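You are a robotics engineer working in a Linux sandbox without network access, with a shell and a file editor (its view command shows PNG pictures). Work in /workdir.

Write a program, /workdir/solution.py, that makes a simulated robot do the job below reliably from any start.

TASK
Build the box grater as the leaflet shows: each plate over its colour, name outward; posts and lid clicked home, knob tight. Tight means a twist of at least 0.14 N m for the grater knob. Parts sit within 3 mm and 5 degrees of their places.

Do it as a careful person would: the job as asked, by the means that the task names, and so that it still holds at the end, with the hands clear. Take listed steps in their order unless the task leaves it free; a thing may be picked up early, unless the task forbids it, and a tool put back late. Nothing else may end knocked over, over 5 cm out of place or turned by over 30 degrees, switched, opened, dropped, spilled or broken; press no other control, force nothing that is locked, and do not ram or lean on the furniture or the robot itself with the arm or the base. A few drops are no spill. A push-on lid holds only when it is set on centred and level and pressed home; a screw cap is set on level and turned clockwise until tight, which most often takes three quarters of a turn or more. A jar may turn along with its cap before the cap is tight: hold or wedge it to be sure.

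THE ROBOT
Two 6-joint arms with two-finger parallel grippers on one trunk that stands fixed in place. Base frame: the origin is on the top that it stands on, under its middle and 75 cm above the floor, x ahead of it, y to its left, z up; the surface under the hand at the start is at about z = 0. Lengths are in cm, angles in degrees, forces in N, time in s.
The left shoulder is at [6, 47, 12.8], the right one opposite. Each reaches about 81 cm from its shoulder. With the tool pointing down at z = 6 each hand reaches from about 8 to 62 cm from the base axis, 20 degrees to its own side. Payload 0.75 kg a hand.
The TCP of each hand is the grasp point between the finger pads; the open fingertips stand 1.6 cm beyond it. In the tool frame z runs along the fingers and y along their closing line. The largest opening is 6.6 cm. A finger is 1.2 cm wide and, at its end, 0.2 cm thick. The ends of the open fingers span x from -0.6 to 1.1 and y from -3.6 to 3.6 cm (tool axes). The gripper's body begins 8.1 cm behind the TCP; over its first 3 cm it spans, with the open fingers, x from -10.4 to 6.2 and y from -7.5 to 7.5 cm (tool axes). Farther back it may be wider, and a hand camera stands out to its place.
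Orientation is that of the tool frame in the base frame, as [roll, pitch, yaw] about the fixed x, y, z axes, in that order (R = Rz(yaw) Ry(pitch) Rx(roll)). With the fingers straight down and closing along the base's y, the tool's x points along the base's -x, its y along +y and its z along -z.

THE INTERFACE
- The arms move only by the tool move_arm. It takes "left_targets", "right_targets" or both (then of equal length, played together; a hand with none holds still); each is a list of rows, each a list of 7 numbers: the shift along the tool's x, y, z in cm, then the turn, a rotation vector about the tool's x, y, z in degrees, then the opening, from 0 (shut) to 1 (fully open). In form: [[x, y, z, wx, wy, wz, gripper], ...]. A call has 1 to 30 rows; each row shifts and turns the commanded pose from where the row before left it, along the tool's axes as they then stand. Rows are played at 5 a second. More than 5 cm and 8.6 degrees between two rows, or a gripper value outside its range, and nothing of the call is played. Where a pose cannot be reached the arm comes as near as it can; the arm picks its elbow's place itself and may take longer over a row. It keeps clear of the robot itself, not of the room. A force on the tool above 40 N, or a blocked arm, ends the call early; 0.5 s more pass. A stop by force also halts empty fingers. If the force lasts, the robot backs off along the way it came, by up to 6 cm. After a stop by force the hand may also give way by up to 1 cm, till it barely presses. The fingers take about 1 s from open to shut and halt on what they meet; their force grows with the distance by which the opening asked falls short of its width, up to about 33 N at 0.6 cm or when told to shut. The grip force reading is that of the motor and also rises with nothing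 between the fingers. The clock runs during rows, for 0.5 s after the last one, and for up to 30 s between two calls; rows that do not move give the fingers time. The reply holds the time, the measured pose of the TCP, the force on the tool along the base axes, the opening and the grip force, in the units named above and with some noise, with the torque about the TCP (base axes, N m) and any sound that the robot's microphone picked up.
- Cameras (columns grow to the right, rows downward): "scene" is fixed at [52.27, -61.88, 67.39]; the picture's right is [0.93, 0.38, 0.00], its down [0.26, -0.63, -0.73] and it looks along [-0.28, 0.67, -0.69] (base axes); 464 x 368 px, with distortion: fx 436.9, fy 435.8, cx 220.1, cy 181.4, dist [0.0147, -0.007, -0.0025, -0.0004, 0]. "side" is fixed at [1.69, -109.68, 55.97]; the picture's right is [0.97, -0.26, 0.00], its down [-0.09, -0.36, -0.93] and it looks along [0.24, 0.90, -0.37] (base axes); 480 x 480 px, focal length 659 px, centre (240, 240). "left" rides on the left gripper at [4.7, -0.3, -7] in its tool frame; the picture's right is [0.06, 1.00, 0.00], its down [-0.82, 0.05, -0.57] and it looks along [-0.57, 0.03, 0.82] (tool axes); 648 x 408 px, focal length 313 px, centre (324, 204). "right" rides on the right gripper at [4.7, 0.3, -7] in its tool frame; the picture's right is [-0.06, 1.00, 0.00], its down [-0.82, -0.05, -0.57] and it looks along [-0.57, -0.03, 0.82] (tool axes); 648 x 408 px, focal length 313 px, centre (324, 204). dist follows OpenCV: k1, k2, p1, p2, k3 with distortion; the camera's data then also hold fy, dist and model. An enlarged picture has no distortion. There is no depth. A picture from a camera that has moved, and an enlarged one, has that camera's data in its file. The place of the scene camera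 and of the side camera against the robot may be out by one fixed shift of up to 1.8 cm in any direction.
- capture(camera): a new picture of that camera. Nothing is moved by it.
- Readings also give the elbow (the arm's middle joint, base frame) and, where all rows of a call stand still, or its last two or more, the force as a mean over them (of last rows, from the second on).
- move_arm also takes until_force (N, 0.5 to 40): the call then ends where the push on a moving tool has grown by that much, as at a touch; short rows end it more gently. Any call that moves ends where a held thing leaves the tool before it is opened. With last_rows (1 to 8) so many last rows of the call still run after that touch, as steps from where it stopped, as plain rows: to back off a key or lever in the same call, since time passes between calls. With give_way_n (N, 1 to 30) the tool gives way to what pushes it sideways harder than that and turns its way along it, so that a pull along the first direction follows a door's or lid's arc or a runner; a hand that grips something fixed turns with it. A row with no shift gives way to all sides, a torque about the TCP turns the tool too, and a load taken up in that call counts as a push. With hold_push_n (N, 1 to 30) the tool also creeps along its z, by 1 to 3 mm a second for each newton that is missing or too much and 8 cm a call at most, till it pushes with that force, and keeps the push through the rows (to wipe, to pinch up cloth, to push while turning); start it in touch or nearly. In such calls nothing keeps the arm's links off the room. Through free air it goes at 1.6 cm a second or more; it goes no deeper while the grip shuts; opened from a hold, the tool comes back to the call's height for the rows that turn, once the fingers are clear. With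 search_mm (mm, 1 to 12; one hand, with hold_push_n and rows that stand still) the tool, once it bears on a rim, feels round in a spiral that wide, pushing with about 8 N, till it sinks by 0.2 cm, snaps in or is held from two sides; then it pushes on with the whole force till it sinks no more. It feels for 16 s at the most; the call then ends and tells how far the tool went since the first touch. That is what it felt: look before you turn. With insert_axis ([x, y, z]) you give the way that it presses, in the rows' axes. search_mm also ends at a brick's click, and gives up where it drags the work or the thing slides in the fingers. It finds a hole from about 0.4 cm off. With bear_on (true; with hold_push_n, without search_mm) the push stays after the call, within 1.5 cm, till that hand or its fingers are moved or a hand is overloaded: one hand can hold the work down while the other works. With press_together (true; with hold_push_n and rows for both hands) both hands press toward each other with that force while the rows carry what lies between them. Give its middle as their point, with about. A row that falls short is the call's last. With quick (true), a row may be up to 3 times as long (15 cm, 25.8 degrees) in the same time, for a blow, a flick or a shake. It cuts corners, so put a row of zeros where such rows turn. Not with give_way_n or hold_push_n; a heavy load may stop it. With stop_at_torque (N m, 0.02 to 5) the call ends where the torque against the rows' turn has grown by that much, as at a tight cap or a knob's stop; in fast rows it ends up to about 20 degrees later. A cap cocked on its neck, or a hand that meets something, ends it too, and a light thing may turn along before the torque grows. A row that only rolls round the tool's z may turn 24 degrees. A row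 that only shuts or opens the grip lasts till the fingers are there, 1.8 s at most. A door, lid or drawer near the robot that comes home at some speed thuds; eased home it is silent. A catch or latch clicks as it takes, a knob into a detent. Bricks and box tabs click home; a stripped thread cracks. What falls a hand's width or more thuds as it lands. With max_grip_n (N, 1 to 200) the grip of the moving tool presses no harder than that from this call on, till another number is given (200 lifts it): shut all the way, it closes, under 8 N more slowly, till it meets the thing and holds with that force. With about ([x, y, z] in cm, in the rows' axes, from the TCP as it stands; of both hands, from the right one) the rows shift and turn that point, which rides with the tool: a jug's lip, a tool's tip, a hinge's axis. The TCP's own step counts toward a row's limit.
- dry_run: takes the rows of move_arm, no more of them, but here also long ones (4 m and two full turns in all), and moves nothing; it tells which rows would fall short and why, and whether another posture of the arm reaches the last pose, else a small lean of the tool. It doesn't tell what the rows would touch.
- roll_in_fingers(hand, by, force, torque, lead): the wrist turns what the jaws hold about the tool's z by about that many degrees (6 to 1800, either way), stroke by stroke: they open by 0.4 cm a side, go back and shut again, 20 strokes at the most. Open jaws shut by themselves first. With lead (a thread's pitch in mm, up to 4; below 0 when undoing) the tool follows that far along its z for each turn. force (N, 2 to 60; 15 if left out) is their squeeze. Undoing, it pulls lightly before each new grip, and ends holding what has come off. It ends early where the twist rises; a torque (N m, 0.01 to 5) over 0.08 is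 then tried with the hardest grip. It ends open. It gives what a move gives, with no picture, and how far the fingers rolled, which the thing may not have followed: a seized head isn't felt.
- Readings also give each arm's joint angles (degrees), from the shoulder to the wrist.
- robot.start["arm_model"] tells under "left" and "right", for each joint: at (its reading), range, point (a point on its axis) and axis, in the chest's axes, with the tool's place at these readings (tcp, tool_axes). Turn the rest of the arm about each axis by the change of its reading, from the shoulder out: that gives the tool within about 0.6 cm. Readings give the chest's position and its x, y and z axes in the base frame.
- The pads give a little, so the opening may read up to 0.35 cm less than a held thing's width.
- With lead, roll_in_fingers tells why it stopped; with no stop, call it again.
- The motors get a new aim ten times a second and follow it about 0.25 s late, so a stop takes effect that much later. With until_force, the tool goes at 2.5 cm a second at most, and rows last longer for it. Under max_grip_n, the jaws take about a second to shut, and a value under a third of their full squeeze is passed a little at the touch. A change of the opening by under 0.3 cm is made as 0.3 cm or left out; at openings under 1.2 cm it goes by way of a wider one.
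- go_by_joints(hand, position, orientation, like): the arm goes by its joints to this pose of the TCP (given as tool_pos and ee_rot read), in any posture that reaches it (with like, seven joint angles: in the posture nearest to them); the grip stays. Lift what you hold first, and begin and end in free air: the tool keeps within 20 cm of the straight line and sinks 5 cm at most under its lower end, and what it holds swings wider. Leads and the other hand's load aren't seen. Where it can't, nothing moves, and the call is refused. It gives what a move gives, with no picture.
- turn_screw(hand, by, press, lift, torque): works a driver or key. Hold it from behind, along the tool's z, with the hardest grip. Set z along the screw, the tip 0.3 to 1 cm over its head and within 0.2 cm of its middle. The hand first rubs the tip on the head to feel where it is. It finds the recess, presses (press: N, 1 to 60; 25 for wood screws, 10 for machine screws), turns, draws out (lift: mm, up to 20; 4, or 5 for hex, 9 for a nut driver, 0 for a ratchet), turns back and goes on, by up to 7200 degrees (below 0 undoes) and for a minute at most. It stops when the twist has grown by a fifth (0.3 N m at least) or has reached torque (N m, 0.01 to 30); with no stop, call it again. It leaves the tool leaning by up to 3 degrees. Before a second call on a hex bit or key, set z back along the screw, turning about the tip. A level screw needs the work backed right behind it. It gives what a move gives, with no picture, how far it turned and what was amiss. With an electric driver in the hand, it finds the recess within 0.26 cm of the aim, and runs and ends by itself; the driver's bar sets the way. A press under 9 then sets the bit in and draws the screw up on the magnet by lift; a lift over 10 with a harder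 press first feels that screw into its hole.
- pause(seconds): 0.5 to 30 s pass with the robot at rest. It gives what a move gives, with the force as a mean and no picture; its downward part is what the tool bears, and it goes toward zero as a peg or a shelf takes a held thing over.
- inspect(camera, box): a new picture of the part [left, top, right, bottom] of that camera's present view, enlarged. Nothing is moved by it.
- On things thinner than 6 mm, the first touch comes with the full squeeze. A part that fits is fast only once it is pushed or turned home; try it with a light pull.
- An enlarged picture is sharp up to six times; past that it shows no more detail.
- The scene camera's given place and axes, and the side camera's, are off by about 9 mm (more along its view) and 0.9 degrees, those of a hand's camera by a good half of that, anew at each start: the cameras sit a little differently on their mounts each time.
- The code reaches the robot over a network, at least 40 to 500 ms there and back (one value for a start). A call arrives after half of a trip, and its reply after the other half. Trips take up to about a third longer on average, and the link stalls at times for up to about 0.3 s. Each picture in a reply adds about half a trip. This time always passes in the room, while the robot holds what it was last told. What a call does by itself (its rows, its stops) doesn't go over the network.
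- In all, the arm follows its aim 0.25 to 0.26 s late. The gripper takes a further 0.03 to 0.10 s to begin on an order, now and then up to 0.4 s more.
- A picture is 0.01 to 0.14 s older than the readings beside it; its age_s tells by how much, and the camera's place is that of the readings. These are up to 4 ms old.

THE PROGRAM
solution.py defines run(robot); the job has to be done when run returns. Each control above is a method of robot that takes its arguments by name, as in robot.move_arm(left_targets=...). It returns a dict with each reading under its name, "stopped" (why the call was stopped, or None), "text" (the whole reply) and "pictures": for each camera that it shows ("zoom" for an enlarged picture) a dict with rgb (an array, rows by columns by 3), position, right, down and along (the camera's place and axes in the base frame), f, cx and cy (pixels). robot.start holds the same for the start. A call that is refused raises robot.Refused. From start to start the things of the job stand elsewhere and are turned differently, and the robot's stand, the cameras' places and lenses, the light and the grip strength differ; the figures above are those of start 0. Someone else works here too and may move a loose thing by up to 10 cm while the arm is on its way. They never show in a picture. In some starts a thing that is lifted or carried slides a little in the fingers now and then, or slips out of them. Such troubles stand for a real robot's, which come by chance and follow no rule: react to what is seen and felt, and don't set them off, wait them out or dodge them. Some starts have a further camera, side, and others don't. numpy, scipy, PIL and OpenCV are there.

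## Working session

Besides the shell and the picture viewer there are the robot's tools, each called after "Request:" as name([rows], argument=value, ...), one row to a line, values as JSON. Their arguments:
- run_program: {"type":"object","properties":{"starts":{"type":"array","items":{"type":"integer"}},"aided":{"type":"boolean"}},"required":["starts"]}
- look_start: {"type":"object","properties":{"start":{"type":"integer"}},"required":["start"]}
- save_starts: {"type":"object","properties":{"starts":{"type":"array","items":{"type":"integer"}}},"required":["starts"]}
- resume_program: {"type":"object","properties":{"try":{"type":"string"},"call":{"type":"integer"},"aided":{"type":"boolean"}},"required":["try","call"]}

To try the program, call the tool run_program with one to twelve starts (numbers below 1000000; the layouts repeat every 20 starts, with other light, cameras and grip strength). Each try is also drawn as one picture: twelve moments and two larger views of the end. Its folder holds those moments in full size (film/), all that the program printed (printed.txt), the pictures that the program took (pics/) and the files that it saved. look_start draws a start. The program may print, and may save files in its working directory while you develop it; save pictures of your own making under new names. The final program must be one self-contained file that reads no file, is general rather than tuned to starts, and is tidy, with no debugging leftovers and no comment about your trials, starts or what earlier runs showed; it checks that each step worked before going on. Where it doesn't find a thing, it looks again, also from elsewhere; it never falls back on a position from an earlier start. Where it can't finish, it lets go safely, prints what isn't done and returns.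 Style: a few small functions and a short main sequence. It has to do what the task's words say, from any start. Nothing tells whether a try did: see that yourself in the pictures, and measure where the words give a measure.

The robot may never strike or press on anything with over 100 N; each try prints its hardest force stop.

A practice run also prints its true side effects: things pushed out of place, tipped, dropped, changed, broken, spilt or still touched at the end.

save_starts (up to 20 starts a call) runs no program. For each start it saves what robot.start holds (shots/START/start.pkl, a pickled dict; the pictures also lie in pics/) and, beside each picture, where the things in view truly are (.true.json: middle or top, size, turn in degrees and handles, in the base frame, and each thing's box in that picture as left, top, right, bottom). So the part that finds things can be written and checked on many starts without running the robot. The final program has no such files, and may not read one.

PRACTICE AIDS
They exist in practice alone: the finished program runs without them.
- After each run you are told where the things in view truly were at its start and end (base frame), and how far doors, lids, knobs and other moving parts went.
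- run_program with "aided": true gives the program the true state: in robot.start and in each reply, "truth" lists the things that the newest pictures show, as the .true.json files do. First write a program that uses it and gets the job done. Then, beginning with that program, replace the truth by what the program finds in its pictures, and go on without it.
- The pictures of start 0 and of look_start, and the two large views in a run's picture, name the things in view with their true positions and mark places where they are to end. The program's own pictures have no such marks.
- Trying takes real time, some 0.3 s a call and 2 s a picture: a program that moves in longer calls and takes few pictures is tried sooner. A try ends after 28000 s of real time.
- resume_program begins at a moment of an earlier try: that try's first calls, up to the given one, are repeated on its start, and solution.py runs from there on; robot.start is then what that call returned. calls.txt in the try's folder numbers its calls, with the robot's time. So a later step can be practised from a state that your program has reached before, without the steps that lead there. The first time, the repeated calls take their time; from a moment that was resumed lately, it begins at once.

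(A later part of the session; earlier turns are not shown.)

View /workdir/dev/m1.png

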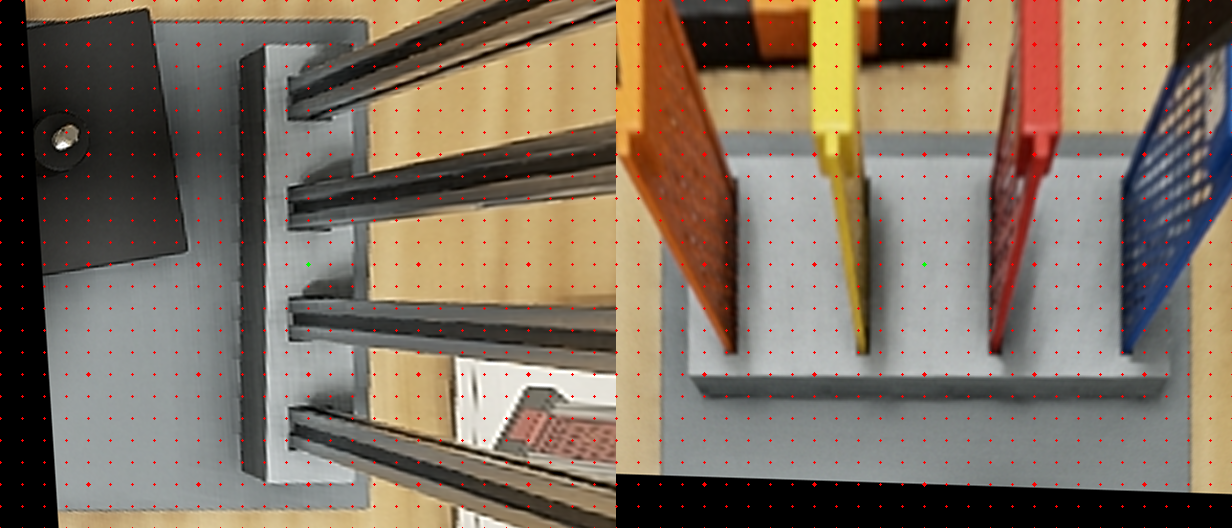

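```bash
cd /workdir; ls; ls dev runs; wc -l dev/*.py; cat dev/lib.py
```

```text
dev
pics
runs
shots
solution.py
start0
dev:
__pycache__
err.pkl
kin.py
lib.py
m1.png
m2.png
meas.py
mont.py
mot.py
s1_1.pkl
t1.py
t2.py
t3.py
t4.py
t5.py
t6.py
tab.py
vis.py

runs:
002_start4
003_start4
004_start4
005_start4
006_start0
006_start2
006_start3
007_start1
008_start1
008_start8
009_start1
009_start8
010_start13
   40 dev/kin.py
   82 dev/lib.py
   29 dev/meas.py
   12 dev/mont.py
  155 dev/mot.py
    8 dev/t1.py
    9 dev/t2.py
   31 dev/t3.py
   16 dev/t4.py
   21 dev/t5.py
   13 dev/t6.py
    9 dev/tab.py
  115 dev/vis.py
  540 total
import numpy as np, pickle
from scipy.spatial.transform import Rotation as Rot
np.set_printoptions(precision=2,suppress=True,linewidth=170)
inv=np.linalg.inv
def rot(v): return Rot.from_rotvec(np.asarray(v,float),degrees=True).as_matrix()
def rvec(R): return Rot.from_matrix(R).as_rotvec(degrees=True)
def pose(p=(0,0,0),R=None):
    T=np.eye(4); T[:3,3]=p
    if R is not None: T[:3,:3]=R
    return T
def unit(v): v=np.asarray(v,float); return v/np.linalg.norm(v)
def frame(z,x):
    z=unit(z); x=unit(np.asarray(x,float)-np.dot(x,z)*z); return np.c_[x,np.cross(z,x),z]
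def down(yaw=180,tilt=0):
    "tool down, camera side towards azimuth yaw; tilt>0 leans the fingers away from the camera side"
    return rot([0,0,yaw])@rot([0,tilt,0])@np.diag([1.,-1,-1])
LIM=np.array([[-175,175],[-104,70],[2,178],[-175,175],[-105,126],[-175,175.]])
SH={'left':np.array([6,47,12.8]),'right':np.array([6,-47,12.8])}
def ik(side,T,flip=False):
    w=T[:3,3]-19.98*T[:3,2]-SH[side]
    q1=np.degrees(np.arctan2(w[1],w[0])); r=np.hypot(w[0],w[1]); D=np.hypot(r,w[2]); a=np.hypot(5.95,30); o=np.degrees(np.arctan2(5.95,30))
    c=(D*D-a*a-900)/(60*a)
    if abs(c)>1: return None
    e=np.arccos(c); q3=np.degrees(e)+o
    q2=np.degrees(np.arctan2(r,w[2])-np.arctan2(30*np.sin(e),a+30*c))-o
    M=(rot([0,0,q1])@rot([0,q2+q3,0])).T@T[:3,:3]
    q4,q5,q6=Rot.from_matrix(M).as_euler('ZYZ',degrees=True)
    if flip: q4,q5,q6=q4%360-180,-q5,q6%360-180
    s=1 if side=='right' else -1
    return np.array([s*q1,q2,q3,s*q4,q5,s*q6])
def fk(side,q,pts=False):
    s=1 if side=='right' else -1
    A=pose(SH[side],rot([0,0,s*q[0]])@rot([0,q[1],0]))@pose([5.95,0,30],rot([0,q[2],0]))
    B=A@pose([0,0,30],rot([0,0,s*q[3]])@rot([0,q[4],0])@rot([0,0,s*q[5]]))
    T=B@pose([0,0,19.98])
    return (T,A[:3,3],B[:3,3]) if pts else T
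def margin(side,T,flip=False):
    q=ik(side,T,flip)
    return -99 if q is None else min((q-LIM[:,0]).min(),(LIM[:,1]-q).min())
def rd(r,side): return pose(r[side+'_tool_pos'],Rot.from_euler('xyz',r[side+'_ee_rot'],degrees=True).as_matrix())
def rows(A,B,g,step=3.,turn=7.,n=None):
    d=B[:3,3]-A[:3,3]; w=rvec(A[:3,:3].T@B[:3,:3])
    n=n or max(1,int(np.ceil(max(np.linalg.norm(d)/step,np.linalg.norm(w)/turn))))
    return [[*((A[:3,:3]@rot(w*i/n)).T@d/n),*(w/n),g] for i in range(n)]
class Arm:
    def __init__(s,robot,side):
        s.robot=robot; s.side=side; s.g=1.; s.take(robot.start)
    def take(s,r):
        s.r=r; s.T=rd(r,s.side); s.q=np.array(r[s.side+'_joint angles'])[[0,1,3,4,5,6]]; s.F=np.array(r[s.side+'_force']); return r
    def play(s,R,**k):
        R=[[float(x) for x in r] for r in R]
        for i in range(0,len(R),30):
            r=s.take(s.robot.move_arm(**{s.side+'_targets':R[i:i+30]},**k))
            if r['stopped']: print('stopped',r['stopped']); break
        for key in r:
            if 'reach' in key or 'sound' in key or 'hear' in key: print(key,r[key])
        return r
    def go(s,T,step=3.,**k): return s.play(rows(s.T,T,s.g,step),**k)
    def err(s,T): return np.r_[T[:3,3]-s.T[:3,3],rvec(T[:3,:3]@s.T[:3,:3].T)]
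    def grip(s,g,**k): s.g=g; return s.play([[0,0,0,0,0,0,g]],**k)
def cam(p): return pose(p['position'],Rot.from_matrix(np.c_[p['right'],p['down'],p['along']]).as_matrix())
def proj(p,X,C=None):
    C=cam(p) if C is None else C
    x=(np.atleast_2d(X)-C[:3,3])@C[:3,:3]
    return x[:,:2]/x[:,2:]*p['f']+[p['cx'],p['cy']]
def truth(r,name): return [t for t in r['truth'] if name in t['name']]
def tpose(t,dy=0): return pose(t['centre'],rot([0,0,t['yaw']+dy]))
def mount(start,side): return inv(rd(start,side))@cam(start['pictures'][side])
def view(M,target,dist,yaw,tilt,row=90):
    "tool pose that shows target at the given picture row"
    R=down(yaw,tilt); d=unit([0,(row-204)/313,1])*dist
    return pose(np.array(target)-R@(M[:3,:3]@d+M[:3,3]),R)
def jrows(side,A,B,g,flip=False):
    a,b=ik(side,A,flip),ik(side,B,flip)
    for n in range(1,200):
        P=[A]+[fk(side,a+(b-a)*i/n) for i in range(1,n)]+[B]
        R=[rows(P[i],P[i+1],g,n=1)[0] for i in range(n)]
        if max(np.linalg.norm(r[:3]) for r in R)<4 and max(np.linalg.norm(r[3:6]) for r in R)<8: return R
def zoom(robot,arm,M,X,half):
    C=arm.T@M; x=(np.array(X)-C[:3,3])@C[:3,:3]; u=x[:2]/x[2]*313+[324,204]; h=half/x[2]*313
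    b=[max(0,u[0]-h*1.588),max(0,u[1]-h),min(648,u[0]+h*1.588),min(408,u[1]+h)]
    return robot.inspect(camera=arm.side,box=[int(v) for v in b])['pictures']['zoom']
```

```bash
cd /workdir; cat dev/vis.py
```

```text
from lib import *
import cv2
def twist(x): return pose(x[:3],rot(x[3:]))
def untwist(T): return np.r_[T[:3,3],rvec(T[:3,:3])]
def apply(T,X): return np.asarray(X,float)@T[:3,:3].T+T[:3,3]
def spin(a,p=(0,0,0)): return pose(p,rot([0,0,a]))
def carry(T):
    "maps a small motion in a frame to the same motion in the frame in which that frame has the pose T"
    R=T[:3,:3]; A=np.zeros((6,6)); A[:3,:3]=A[3:,3:]=R; A[:3,3:]=np.radians(np.cross(T[:3,3],R.T).T); return A
def doubt(sig,at=np.eye(4)): A=carry(at); return A@np.diag(np.square(sig))@A.T
class View:
    def __init__(s,p,C=None,mask=None):
        s.rgb=p['rgb']; s.f=p['f']; s.c=np.array([p['cx'],p['cy']])-.5; s.C=cam(p) if C is None else C
        s.img=np.sqrt(s.rgb.astype(np.float32)+4); s.mask=mask
    def px(s,X):
        x=(X-s.C[:3,3])@s.C[:3,:3]; z=np.maximum(x[...,2:],.5); return x[...,:2]/z*s.f+s.c
    def inside(s,u,m=2):
        ok=((u>m)&(u<np.array(s.rgb.shape[1::-1])-1-m)).all(-1)
        if s.mask is not None: ok&=look(s.mask,(u-s.c)/s.f*313+[324,204])==0
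        return ok
    def hue(s,h,w,sat,val=40):
        H,S,V=np.moveaxis(cv2.cvtColor(cv2.GaussianBlur(s.rgb,(0,0),1).astype(np.float32)/255,cv2.COLOR_RGB2HSV),-1,0)
        return np.exp(-(((H-h+180)%360-180)/w)**4)*np.clip((S-sat)*8+.5,0,1)*np.clip(V*255/val-.5,0,1)
def look(m,u):
    u=np.rint(u).astype(int); return m[np.clip(u[...,1],0,m.shape[0]-1),np.clip(u[...,0],0,m.shape[1]-1)]
def loop(P): P=np.asarray(P,float); return list(zip(P,np.roll(P,-1,0)))
def rect(hx,hy,z,x=0,y=0): return loop([(x-hx,y-hy,z),(x+hx,y-hy,z),(x+hx,y+hy,z),(x-hx,y+hy,z)])
def ring(r,z,n=16): a=np.arange(n)*2*np.pi/n; return loop(np.c_[np.cos(a),np.sin(a),0*a]*r*1.013+[0,0,z])
def uprights(E,z): return [(a,[a[0],a[1],z]) for a,b in E]
def fourfold(E): return [apply(spin(90*k),e) for k in range(4) for e in E]
def block(hx,hy,z0,z1,x=0,y=0): return np.array([[1,0,0,-x-hx],[-1,0,0,x-hx],[0,1,0,-y-hy],[0,-1,0,y-hy],[0,0,1,-z1],[0,0,-1,z0]],float)
def drum(r,z0,z1): a=np.arange(12)*np.pi/6; return np.r_[np.c_[np.cos(a),np.sin(a),0*a,0*a-.96*r],[[0,0,1,-z1],[0,0,-1,z0]]]
class Shape:
    def __init__(s,edges,solids,drums=(),piece=1.5):
        s.E=np.array([(a+(b-a)*i/n,a+(b-a)*(i+1)/n) for a,b in np.array(edges,float) for n in [int(np.ceil(np.linalg.norm(b-a)/piece))] for i in range(n)])
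        s.solids=list(solids)+[drum(*d) for d in drums]; s.drums=drums
    def edges(s,eye):
        side=unit([-eye[1],eye[0],0]); E=[s.E]
        for r,z0,z1 in s.drums:
            c=r/np.hypot(*eye[:2]); n=unit([eye[0],eye[1],0])*c
            for p in (r*(n+side*np.sqrt(1-c*c)),r*(n-side*np.sqrt(1-c*c))) if c<1 else ():
                E.append([(p+[0,0,z0],p+[0,0,(z0+z1)/2]),(p+[0,0,(z0+z1)/2],p+[0,0,z1])])
        return np.concatenate(E)
    def at(s,T): return [P@inv(T) for P in s.solids]
def hidden(X,eye,solids,grow=-.01):
    out=np.zeros(len(X),bool)
    for P in solids:
        a=X@P[:,:3].T+P[:,3]-grow; d=(eye-X)@P[:,:3].T+1e-9; t=-a/d
        out|=np.maximum(np.where(d<0,t,0).max(1),0)<np.where(d>0,t,1).min(1).clip(None,1)
    return out
def seen(shape,v,T,others=()):
    eye=apply(inv(T),v.C[:3,3]); E=shape.edges(eye); W=apply(T,E); u=v.px(W); ok=v.inside(u).all(1)&(np.linalg.norm(u[:,1]-u[:,0],axis=1)>3)
    for f in (.15,.85):
        ok&=~hidden(E[:,0]*f+E[:,1]*(1-f),eye,shape.solids)&~hidden(W[:,0]*f+W[:,1]*(1-f),v.C[:3,3],others)
    return E[ok]
def trace(shape,v,T,cov,others,K=6):
    "for each visible piece of edge: how a motion shifts it, and the offsets (cm) and strengths of the edges near it"
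    E=seen(shape,v,T,others)
    if not len(E): return np.zeros((0,6)),np.zeros((0,K)),np.zeros((0,K)),np.zeros(0)
    m=E.mean(1); eye=apply(inv(T),v.C[:3,3]); n=np.cross(E[:,1]-E[:,0],m-eye); n/=np.linalg.norm(n,axis=1)[:,None]
    J=np.c_[n,np.radians(np.cross(m,n))]; pix=np.linalg.norm(m-eye,axis=1)/v.f
    reach=3*np.sqrt(np.einsum('ij,jk,ik->i',J,cov,J))+.08+2*pix
    step=max(.7*pix.mean(),reach.max()/60); s=np.arange(-reach.max()-2*step,reach.max()+2*step,step)
    f=np.linspace(.1,.9,9)[:,None,None]; X=(E[:,None,None,0]*f+E[:,None,None,1]*(1-f))+s[:,None]*n[:,None,None]
    u=v.px(apply(T,X)).astype(np.float32); blur=max(.8,.8*step/pix.mean(),.015/pix.mean())
    c=cv2.remap(cv2.GaussianBlur(v.img,(0,0),blur),u.reshape(-1,len(s),2),None,cv2.INTER_LINEAR,borderMode=cv2.BORDER_REPLICATE).reshape(len(E),9,len(s),3).mean(1)
    g=np.linalg.norm(c[:,2:]-c[:,:-2],axis=2)*blur*pix.mean()/step; a,b,d=g[:,:-2],g[:,1:-1],g[:,2:]; s=s[2:-2]
    w=b**2/(b**2+.3**2)*(b/(b+.6))**.5*((b>a)&(b>=d)&(abs(s)<reach[:,None]))
    at=s+step*np.clip(.5*(a-d)/np.minimum(a-2*b+d,-1e-6),-1,1); k=np.argsort(-w,1)[:,:K]
    return J,np.take_along_axis(at,k,1),np.take_along_axis(w,k,1),np.maximum(.03,.7*pix)
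def fit(shape,views,T,cov,others=(),rounds=(1,.25,.06,0),tries=4000):
    rng=np.random.default_rng(0); x=np.zeros(6); info=inv(cov); post=cov; share=0; n=0
    for k in rounds:
        J,at,w,sig=map(np.concatenate,zip(*[trace(shape,v,T@twist(x),cov*k*k,others) for v in views]))
        n=len(J)
        if n<4: return Fit(T,cov,0,n)
        wide=np.sqrt(np.einsum('ij,jk,ik->i',J,cov*k*k,J))
        def agree(D,s):
            return w*np.exp(-.5*((at-(D@J.T)[...,None])/s[:,None])**2)
        def score(D,s): return agree(D,s).max(2).sum(1)-.25*np.einsum('ij,jk,ik->i',D+x,info,D+x)
        D=np.r_[np.zeros((1,6)),rng.multivariate_normal(np.zeros(6),cov*k*k*1.3,int(tries*k))]
        D=D[np.r_[0,np.argsort(-score(D,np.hypot(sig,wide*.15)))[:60]]]
        for a in (.2,.15,.1,.07,.05,.03,.02,.01,0,0):
            s=np.hypot(sig,wide*a) ; p=agree(D,s*1.5)**2; p/=p.sum(2,keepdims=True)+.02
            W=p.sum(2)/s**2/2; post=inv(np.einsum('mi,ij,ik->mjk',W,J,J,optimize=True)+info)
            D=np.einsum('mjk,mk->mj',post,((p*at).sum(2)/s**2/2)@J-info@x)
        best=score(D,np.hypot(sig*1.5,wide*.05)).argmax(); x=untwist(twist(x)@twist(D[best])); post=post[best]
        share=(agree(D[best:best+1],sig*1.5).max(2)>.2).mean()
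    return Fit(T@twist(x),post,share,n)
from collections import namedtuple
Fit=namedtuple('Fit','T cov share n')
def sweep(v,marks,poses):
    "the pose at which the marks (points with a map of their look) agree best"
    P=np.array(poses); total=0
    for X,m in marks:
        u=v.px(np.einsum('pij,nj->pni',P[:,:3,:3],X)+P[:,None,:3,3]); total=total+(look(m,u)*v.inside(u)).mean(1)
    k=total.argmax(); return P[k],total[k]/len(marks)
def grid(c,r,step,yaws):
    o=np.arange(-r,r+.01,step); R=[rot([0,0,a]) for a in yaws]; return [pose(np.add(c,(x,y,0)),q) for x in o for y in o for q in R]
def patch(xs,ys,zs): return np.stack(np.meshgrid(xs,ys,zs),-1).reshape(-1,3).astype(float)
HUES={'blue':(216,20,.42),'yellow':(52,10,.5),'red':(358,14,.4),'orange':(26,10,.62),'green':(105,28,.45)}
SIDES=['blue','yellow','red','orange']
BASE=Shape(rect(6.6,6.6,2.95)+rect(3.02,3.02,2.95)+fourfold(rect(.94,.94,2.95,4.5,4.5)+[rect(.65,2.8,3.02,5.96)[i] for i in (0,2,3)]
   +[((6.6,y,2.9),(6.6,y,.4)) for y in (-2.8,2.8,6.58)]),[block(6.58,6.58,0,2.95)],piece=2)
def find_base(v,c,r=8,yaws=range(-12,13,6)):
    dark=np.clip(1.6-cv2.GaussianBlur(v.rgb,(0,0),1).max(2)/100,0,1)
    marks=[(apply(spin(90*k),patch([5.6,6.3],[-2,0,2],[3])),cv2.GaussianBlur(v.hue(*HUES[n]),(0,0),3)) for k,n in enumerate(SIDES)]
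    marks+=[(patch([-5.5,-3.5,3.5,5.5],[-5.5,-3.5,3.5,5.5],[3]),dark),(np.concatenate([apply(spin(90*k),patch([4.2],[-2,0,2],[3])) for k in range(4)]),dark)]
    return sweep(v,marks,grid([c[0],c[1],0],r,.5,yaws))
def overlay(v,items,others=()):
    im=np.ascontiguousarray(v.rgb[...,::-1])
    for k,(shape,T) in enumerate(items):
        for a,b in v.px(apply(T,seen(shape,v,T,others)))*16 if len(seen(shape,v,T,others)) else []:
            cv2.line(im,tuple(a.astype(int)),tuple(b.astype(int)),[(255,0,255),(255,255,0),(0,255,0)][min(k,2)],1,cv2.LINE_AA,4)
    return im
```

```bash
cd /workdir; cat dev/mot.py
```

```text
from vis import *
from scipy.optimize import least_squares
PLAY=np.array([.25,.5,.35,.12,.15,.25])
class Trouble(Exception): pass
def between(A,B,n): 
    w=rvec(A[:3,:3].T@B[:3,:3]); return [pose(A[:3,3]+(B[:3,3]-A[:3,3])*f,A[:3,:3]@rot(w*f)) for f in np.arange(1,n+1)/n]
def lift(T,h,x=0,y=0): return pose([x,y,h])@T
def balls(side,q,gap=6.6):
    "spheres (x, y, z, radius) that cover the hand and the arm"
    T,el,w=fk(side,q,True); g=gap/2
    hand=[(0,s*(g+y),z,r) for s in (-1,1) for y,z,r in ((.3,.8,.9),(.7,-1,1.2),(1.2,-3.5,1.8),(1.4,-6.2,2.2))]
    hand+=[(x,y,-10.3,2.8) for x in (3.6,-.5) for y in (-5,0,5)]+[(-4.5,0,-10.5,3.2),(-7.8,0,-11,3.4),(4.7,0,-7.5,1.3),(0,0,-15,4.5),(0,0,-20,4.5)]
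    hand=np.array(hand); f=np.array([.2,.4,.6,.8,1])[:,None]
    return np.r_[np.c_[apply(T,hand[:,:3]),hand[:,3]],np.c_[w+(el-w)*f,[4]*5],np.c_[SH[side]+30*f*(rot([0,0,q[0]*(1 if side=='right' else -1)])@rot([0,q[1],0]))[:,2],[3.5]*5]]
def room(B,solids):
    return min(((B[:,:3]@P[:,:3].T+P[:,3]).max(1)-B[:,3]).min() for P in solids)
class Arm:
    def __init__(s,robot,side):
        s.robot=robot; s.side=side; s.zero=np.zeros(6); s.slack=np.zeros(6); s.jaw=1.; s.load=np.zeros((0,4)); s.heard=[]
        s.mount=mount(robot.start,side) if side in robot.start.get('pictures',{}) else None; s.take(robot.start)
    def take(s,r):
        s.r=r; s.read=ik(s.side,rd(r,s.side)); s.gap=r[s.side+'_opening']; s.force=np.array(r[s.side+'_force'])
        for k in r:
            if 'sound' in k or 'hear' in k or 'reach' in k: print('   ',k,':',r[k])
        if r['stopped']: print('    stopped:',r['stopped'])
        return r
    @property
    def q(s): return s.read+s.zero
    @property
    def T(s): return fk(s.side,s.q)
    @property
    def eye(s): return s.T@s.mount
    def body(s,q=None,gap=None):
        q=s.q if q is None else q
        return np.r_[balls(s.side,q,6.6*s.jaw if gap is None and s.jaw>.3 else gap or max(s.gap,.1)),np.c_[apply(fk(s.side,q),s.load[:,:3]),s.load[:,3]]]
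    def play(s,aims,still=0,**how):
        "aims: joint angles for the motors, one set a row"
        P=[fk(s.side,u) for u in [s.read+s.slack]+list(aims)]; R=[]
        for A,B in zip(P,P[1:]): R+=rows(A,B,s.jaw,4.8,8.4)
        R=[[float(x) for x in r] for r in R+[[0]*6+[s.jaw]]*still]
        for i in range(0,len(R),30):
            r=s.take(s.robot.move_arm(**{s.side+'_targets':R[i:i+30]},**how))
            if r['stopped']: s.slack=np.zeros(6); return r
        s.slack=(aims[-1] if len(aims) else ik(s.side,P[0]))-s.read
        return r
    def follow(s,Q,**how):
        Q=np.array([s.q]+list(Q)); lead=PLAY*np.clip(np.diff(Q,axis=0)/.15,-1,1)
        r=s.play(Q[1:]-s.zero+lead,**how); s.slack=np.clip(s.slack,-PLAY*1.6,PLAY*1.6); return r
    def line(s,T,step=1.5,**how):
        A=s.T; n=int(max(np.linalg.norm(T[:3,3]-A[:3,3])/step,np.linalg.norm(rvec(A[:3,:3].T@T[:3,:3]))/step/3))+1
        Q=[ik(s.side,P) for P in between(A,T,n)]
        if any(q is None for q in Q): raise Trouble('out of reach')
        return s.follow(Q,**how)
    def settle(s,T,tip=(0,0,0),tol=.12,tries=8,weigh=(1,1,1)):
        for i in range(tries):
            e=(apply(T,tip)-apply(s.T,tip))*weigh; a=np.linalg.norm(rvec(s.T[:3,:3].T@T[:3,:3]))
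            if np.linalg.norm(e)<tol and a<1: break
            s.line(T)
        print('    settle',i,e,round(a,2))
    def grip(s,jaw,**how):
        s.jaw=jaw; return s.take(s.robot.move_arm(**{s.side+'_targets':[[0,0,0,0,0,0,jaw]]},**how))
    def snap(s,X=None,half=None):
        if X is None: p=s.robot.capture(camera=s.side)['pictures'][s.side]
        else:
            u=apply(inv(s.eye),X); u=u[:,:2]/np.maximum(u[:,2:],1)*313+[324,204]
            lo,hi=u.min(0)-half,u.max(0)+half; h=np.clip(max((hi-lo)/[648,408]),1/6,1)*np.array([324,204])
            c=np.clip((lo+hi)/2,h,[648,408]-h); r=s.robot.inspect(camera=s.side,box=[int(x) for x in np.r_[c-h,c+h]]); p=r['pictures']['zoom']
        v=View(p); N=v.C@inv(s.mount0); v.q=ik(s.side,N); v.side=s.side; v.C=fk(s.side,v.q+s.zero)@s.mount; v.jaw=s.jaw
        return v
def slack_of(side,q):
    return -99 if q is None else min((q-LIM[:,0]).min(),(LIM[:,1]-q).min(),q[4]-8,q[2]-22,140-q[2],q[1]+45)
class Cell:
    def __init__(s,robot):
        s.left,s.right=Arm(robot,'left'),Arm(robot,'right')
        for a in (s.left,s.right): a.mount0=a.mount.copy()
        s.things={'table':[block(200,200,-50,0)],'trunk':[block(5,5,0,100,-1,0)],'walls':[block(200,20,0,200,0,78.5)]}
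    def other(s,arm): return s.right if arm is s.left else s.left
    def clearance(s,arm,q,skip=(),gap=None,alone=False):
        B=arm.body(q,gap); d=room(B,[P for k,v in s.things.items() if k not in skip for P in v])
        if alone: return d
        O=s.other(arm).body()
        return min(d,(np.linalg.norm(B[:,None,:3]-O[:,:3],axis=2)-B[:,None,3]-O[:,3]).min()-1)
    def travel(s,arm,T,speed=3.5,skip=()):
        a,b=arm.q,ik(arm.side,T)
        if slack_of(arm.side,b)<0: raise Trouble('out of reach')
        need=min(2,s.clearance(arm,a,skip)-.3,s.clearance(arm,b,skip)-.3); rng=np.random.default_rng(1); A=arm.T
        def leg(p,q):
            n=int(np.abs(p-q).max()/2.5)+1; return [p+(q-p)*i/n for i in range(1,n+1)]
        for k in range(300):
            via=[]
            if k:
                out=unit(SH[arm.side]-(A[:3,3]+T[:3,3])/2)*[1,1,0]; spread=min(k/3,10); h=rng.uniform(0,3+2*spread,2)
                via=[ik(arm.side,pose(rng.normal(0,spread/3,3)+[0,0,z]+out*rng.uniform(0,2*spread))@P) for P,z in zip((A,T),h)]
                if min(slack_of(arm.side,q) for q in via)<0: continue
            W=[a]+via+[b]; Q=sum((leg(p,q) for p,q in zip(W,W[1:])),[])
            if all(s.clearance(arm,q,skip)>=need for q in Q[::-1]): break
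        else: raise Trouble('no free way')
        Q=np.array([a]+Q); P=[fk(arm.side,q) for q in Q]
        d=np.r_[0,np.cumsum([max(np.linalg.norm(p[:3,3]-q[:3,3]),np.linalg.norm(rvec(p[:3,:3].T@q[:3,:3]))/2.2)+1e-6 for p,q in zip(P,P[1:])])]
        n=int(d[-1]/speed*1.25)+2; t=np.arange(1,n+1)/n; t=t-np.sin(2*np.pi*t)/(2*np.pi)*.25-0
        t=np.cumsum(np.minimum(1,np.minimum(np.arange(1,n+1),np.arange(n,0,-1))/3)); t/=t[-1]
        r=arm.follow(np.c_[tuple(np.interp(t*d[-1],d,c) for c in Q.T)])
        if r['stopped']: raise Trouble(r['stopped'])
    def vantage(s,arm,X,dist,yaw,tilt,row=120,need=2.5):
        best=None
        for dy in (0,-12,12,-25,25,-40,40):
            for dt in (0,10,-10,20):
                for dd in (0,4,-3,8):
                    T=view(arm.mount,X,dist+dd,yaw+dy,tilt+dt,row); q=ik(arm.side,T); cost=abs(dy)/12+abs(dt)/10+abs(dd)/3.5
                    if (best is None or cost<best[0]) and slack_of(arm.side,q)>4 and s.clearance(arm,q)>need: best=cost,T
        if best is None: raise Trouble('no place to look from')
        return best[1]
    def park(s,arm):
        sg=1 if arm is s.left else -1
        s.travel(arm,pose([33,sg*31,27],down(180-sg*25,10)))
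def corners(hx,hy,z0,z1): return patch([-hx,hx],[-hy,hy],[z0,z1])
def calibrate(cell,sights,B):
    arms=[cell.left,cell.right]
    def miss(x):
        out=[x[:24]/np.tile([1,.4,.4,2,2,3,.4,.4,.4,.4,.4,.4],2)]
        for side,q,M,W in sights:
            k=12*(side=='right'); a=arms[k//12]
            out.append(W@untwist(inv(fk(side,q+x[k:k+6])@a.mount0@twist(x[k+6:k+12])@M)@spin(x[26],[*x[24:26],0])))
        return np.concatenate(out)
    r=least_squares(miss,np.r_[np.zeros(24),B[:2,3],rvec(B[:3,:3])[2]],loss='soft_l1',f_scale=2); x=r.x
    for k,a in zip((0,12),arms): a.zero=x[k:k+6]; a.mount=a.mount0@twist(x[k+6:k+12])
    print('cal',x[:12],x[12:24],x[24:],np.abs(r.fun[24:]).reshape(-1,6).max(1))
    return spin(x[26],[*x[24:26],0])
def sight(v,B):
    F=fit(BASE,[v],B,doubt([.4,.4,.8,3.5,3.5,3.5],pose([0,0,3])))
    F=fit(BASE,[v],F.T,doubt([.2,.2,.4,2,2,2],pose([0,0,3])),rounds=(.6,.1,0))
    return F,(v.side,v.q,inv(v.C)@F.T,np.linalg.cholesky(inv(F.cov+doubt([.03,.03,.03,.06,.06,.06]))).T)
_n=[0]
def show(name,v,items=(),others=()):
    _n[0]+=1; cv2.imwrite(f'dbg{_n[0]:03d}_{name}.jpg',overlay(v,items,others),[1,92]); v2=object.__new__(View); v2.__dict__={k:x for k,x in v.__dict__.items() if k!='img'}
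    pickle.dump((v2,[T for s,T in items]),open(f'dbg{_n[0]:03d}_{name}.pkl','wb'))
def load(f):
    v,T=pickle.load(open(f,'rb')); v.img=np.sqrt(v.rgb.astype(np.float32)+4); return v,T
def state(cell,**k): pickle.dump(dict(k,things=cell.things,arms={a.side:{n:x for n,x in a.__dict__.items() if n not in('robot','r')} for a in (cell.left,cell.right)}),open(k.get('name','state')+'.pkl','wb')); print('STATE',k.get('name'),'time',max(cell.left.r['time'],cell.right.r['time']))
def restore(robot,f):
    d=pickle.load(open(f,'rb')); cell=object.__new__(Cell); cell.things=d['things']
    for side,x in d['arms'].items():
        a=object.__new__(Arm); a.__dict__=x; a.robot=robot; a.r={'time':0}; setattr(cell,side,a)
    return cell,d
def survey(cell):
    L,R=cell.left,cell.right; cell.things['stuff']=[block(22,45,0,17,36,-5)]; cell.things['leaflet']=[block(20,60,0,27,70,0)]
    cell.park(L); sights=[]; B=None
    cell.travel(R,pose([25,-12,29],down(180,5))); v=R.snap(); B,sc=find_base(v,[29,-7],12); F,_=sight(v,B); B=spin(rvec(F.T[:3,:3])[2],[*F.T[:2,3],0]); show('first',v,[(BASE,F.T)]); print(sc,F.share,B[:3,3])
    for arm,plan in ((R,[(170,0),(150,15),(225,25),(285,25),(310,5),(240,-5)]),(L,[(190,10),(140,30),(80,35),(40,20),(110,5)])):
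        cell.park(cell.other(arm))
        for yaw,tilt in plan:
            cell.travel(arm,cell.vantage(arm,B[:3,3]+[0,0,3],31,yaw,tilt,105,2)); v=arm.snap(apply(B,corners(6.6,6.6,0,3)),25)
            F,sg=sight(v,find_base(v,B[:3,3],4)[0]); show('cal',v,[(BASE,F.T)]); print(arm.side,arm.q,F.share)
            if F.share>.8: sights.append(sg)
    return calibrate(cell,sights,B)
```

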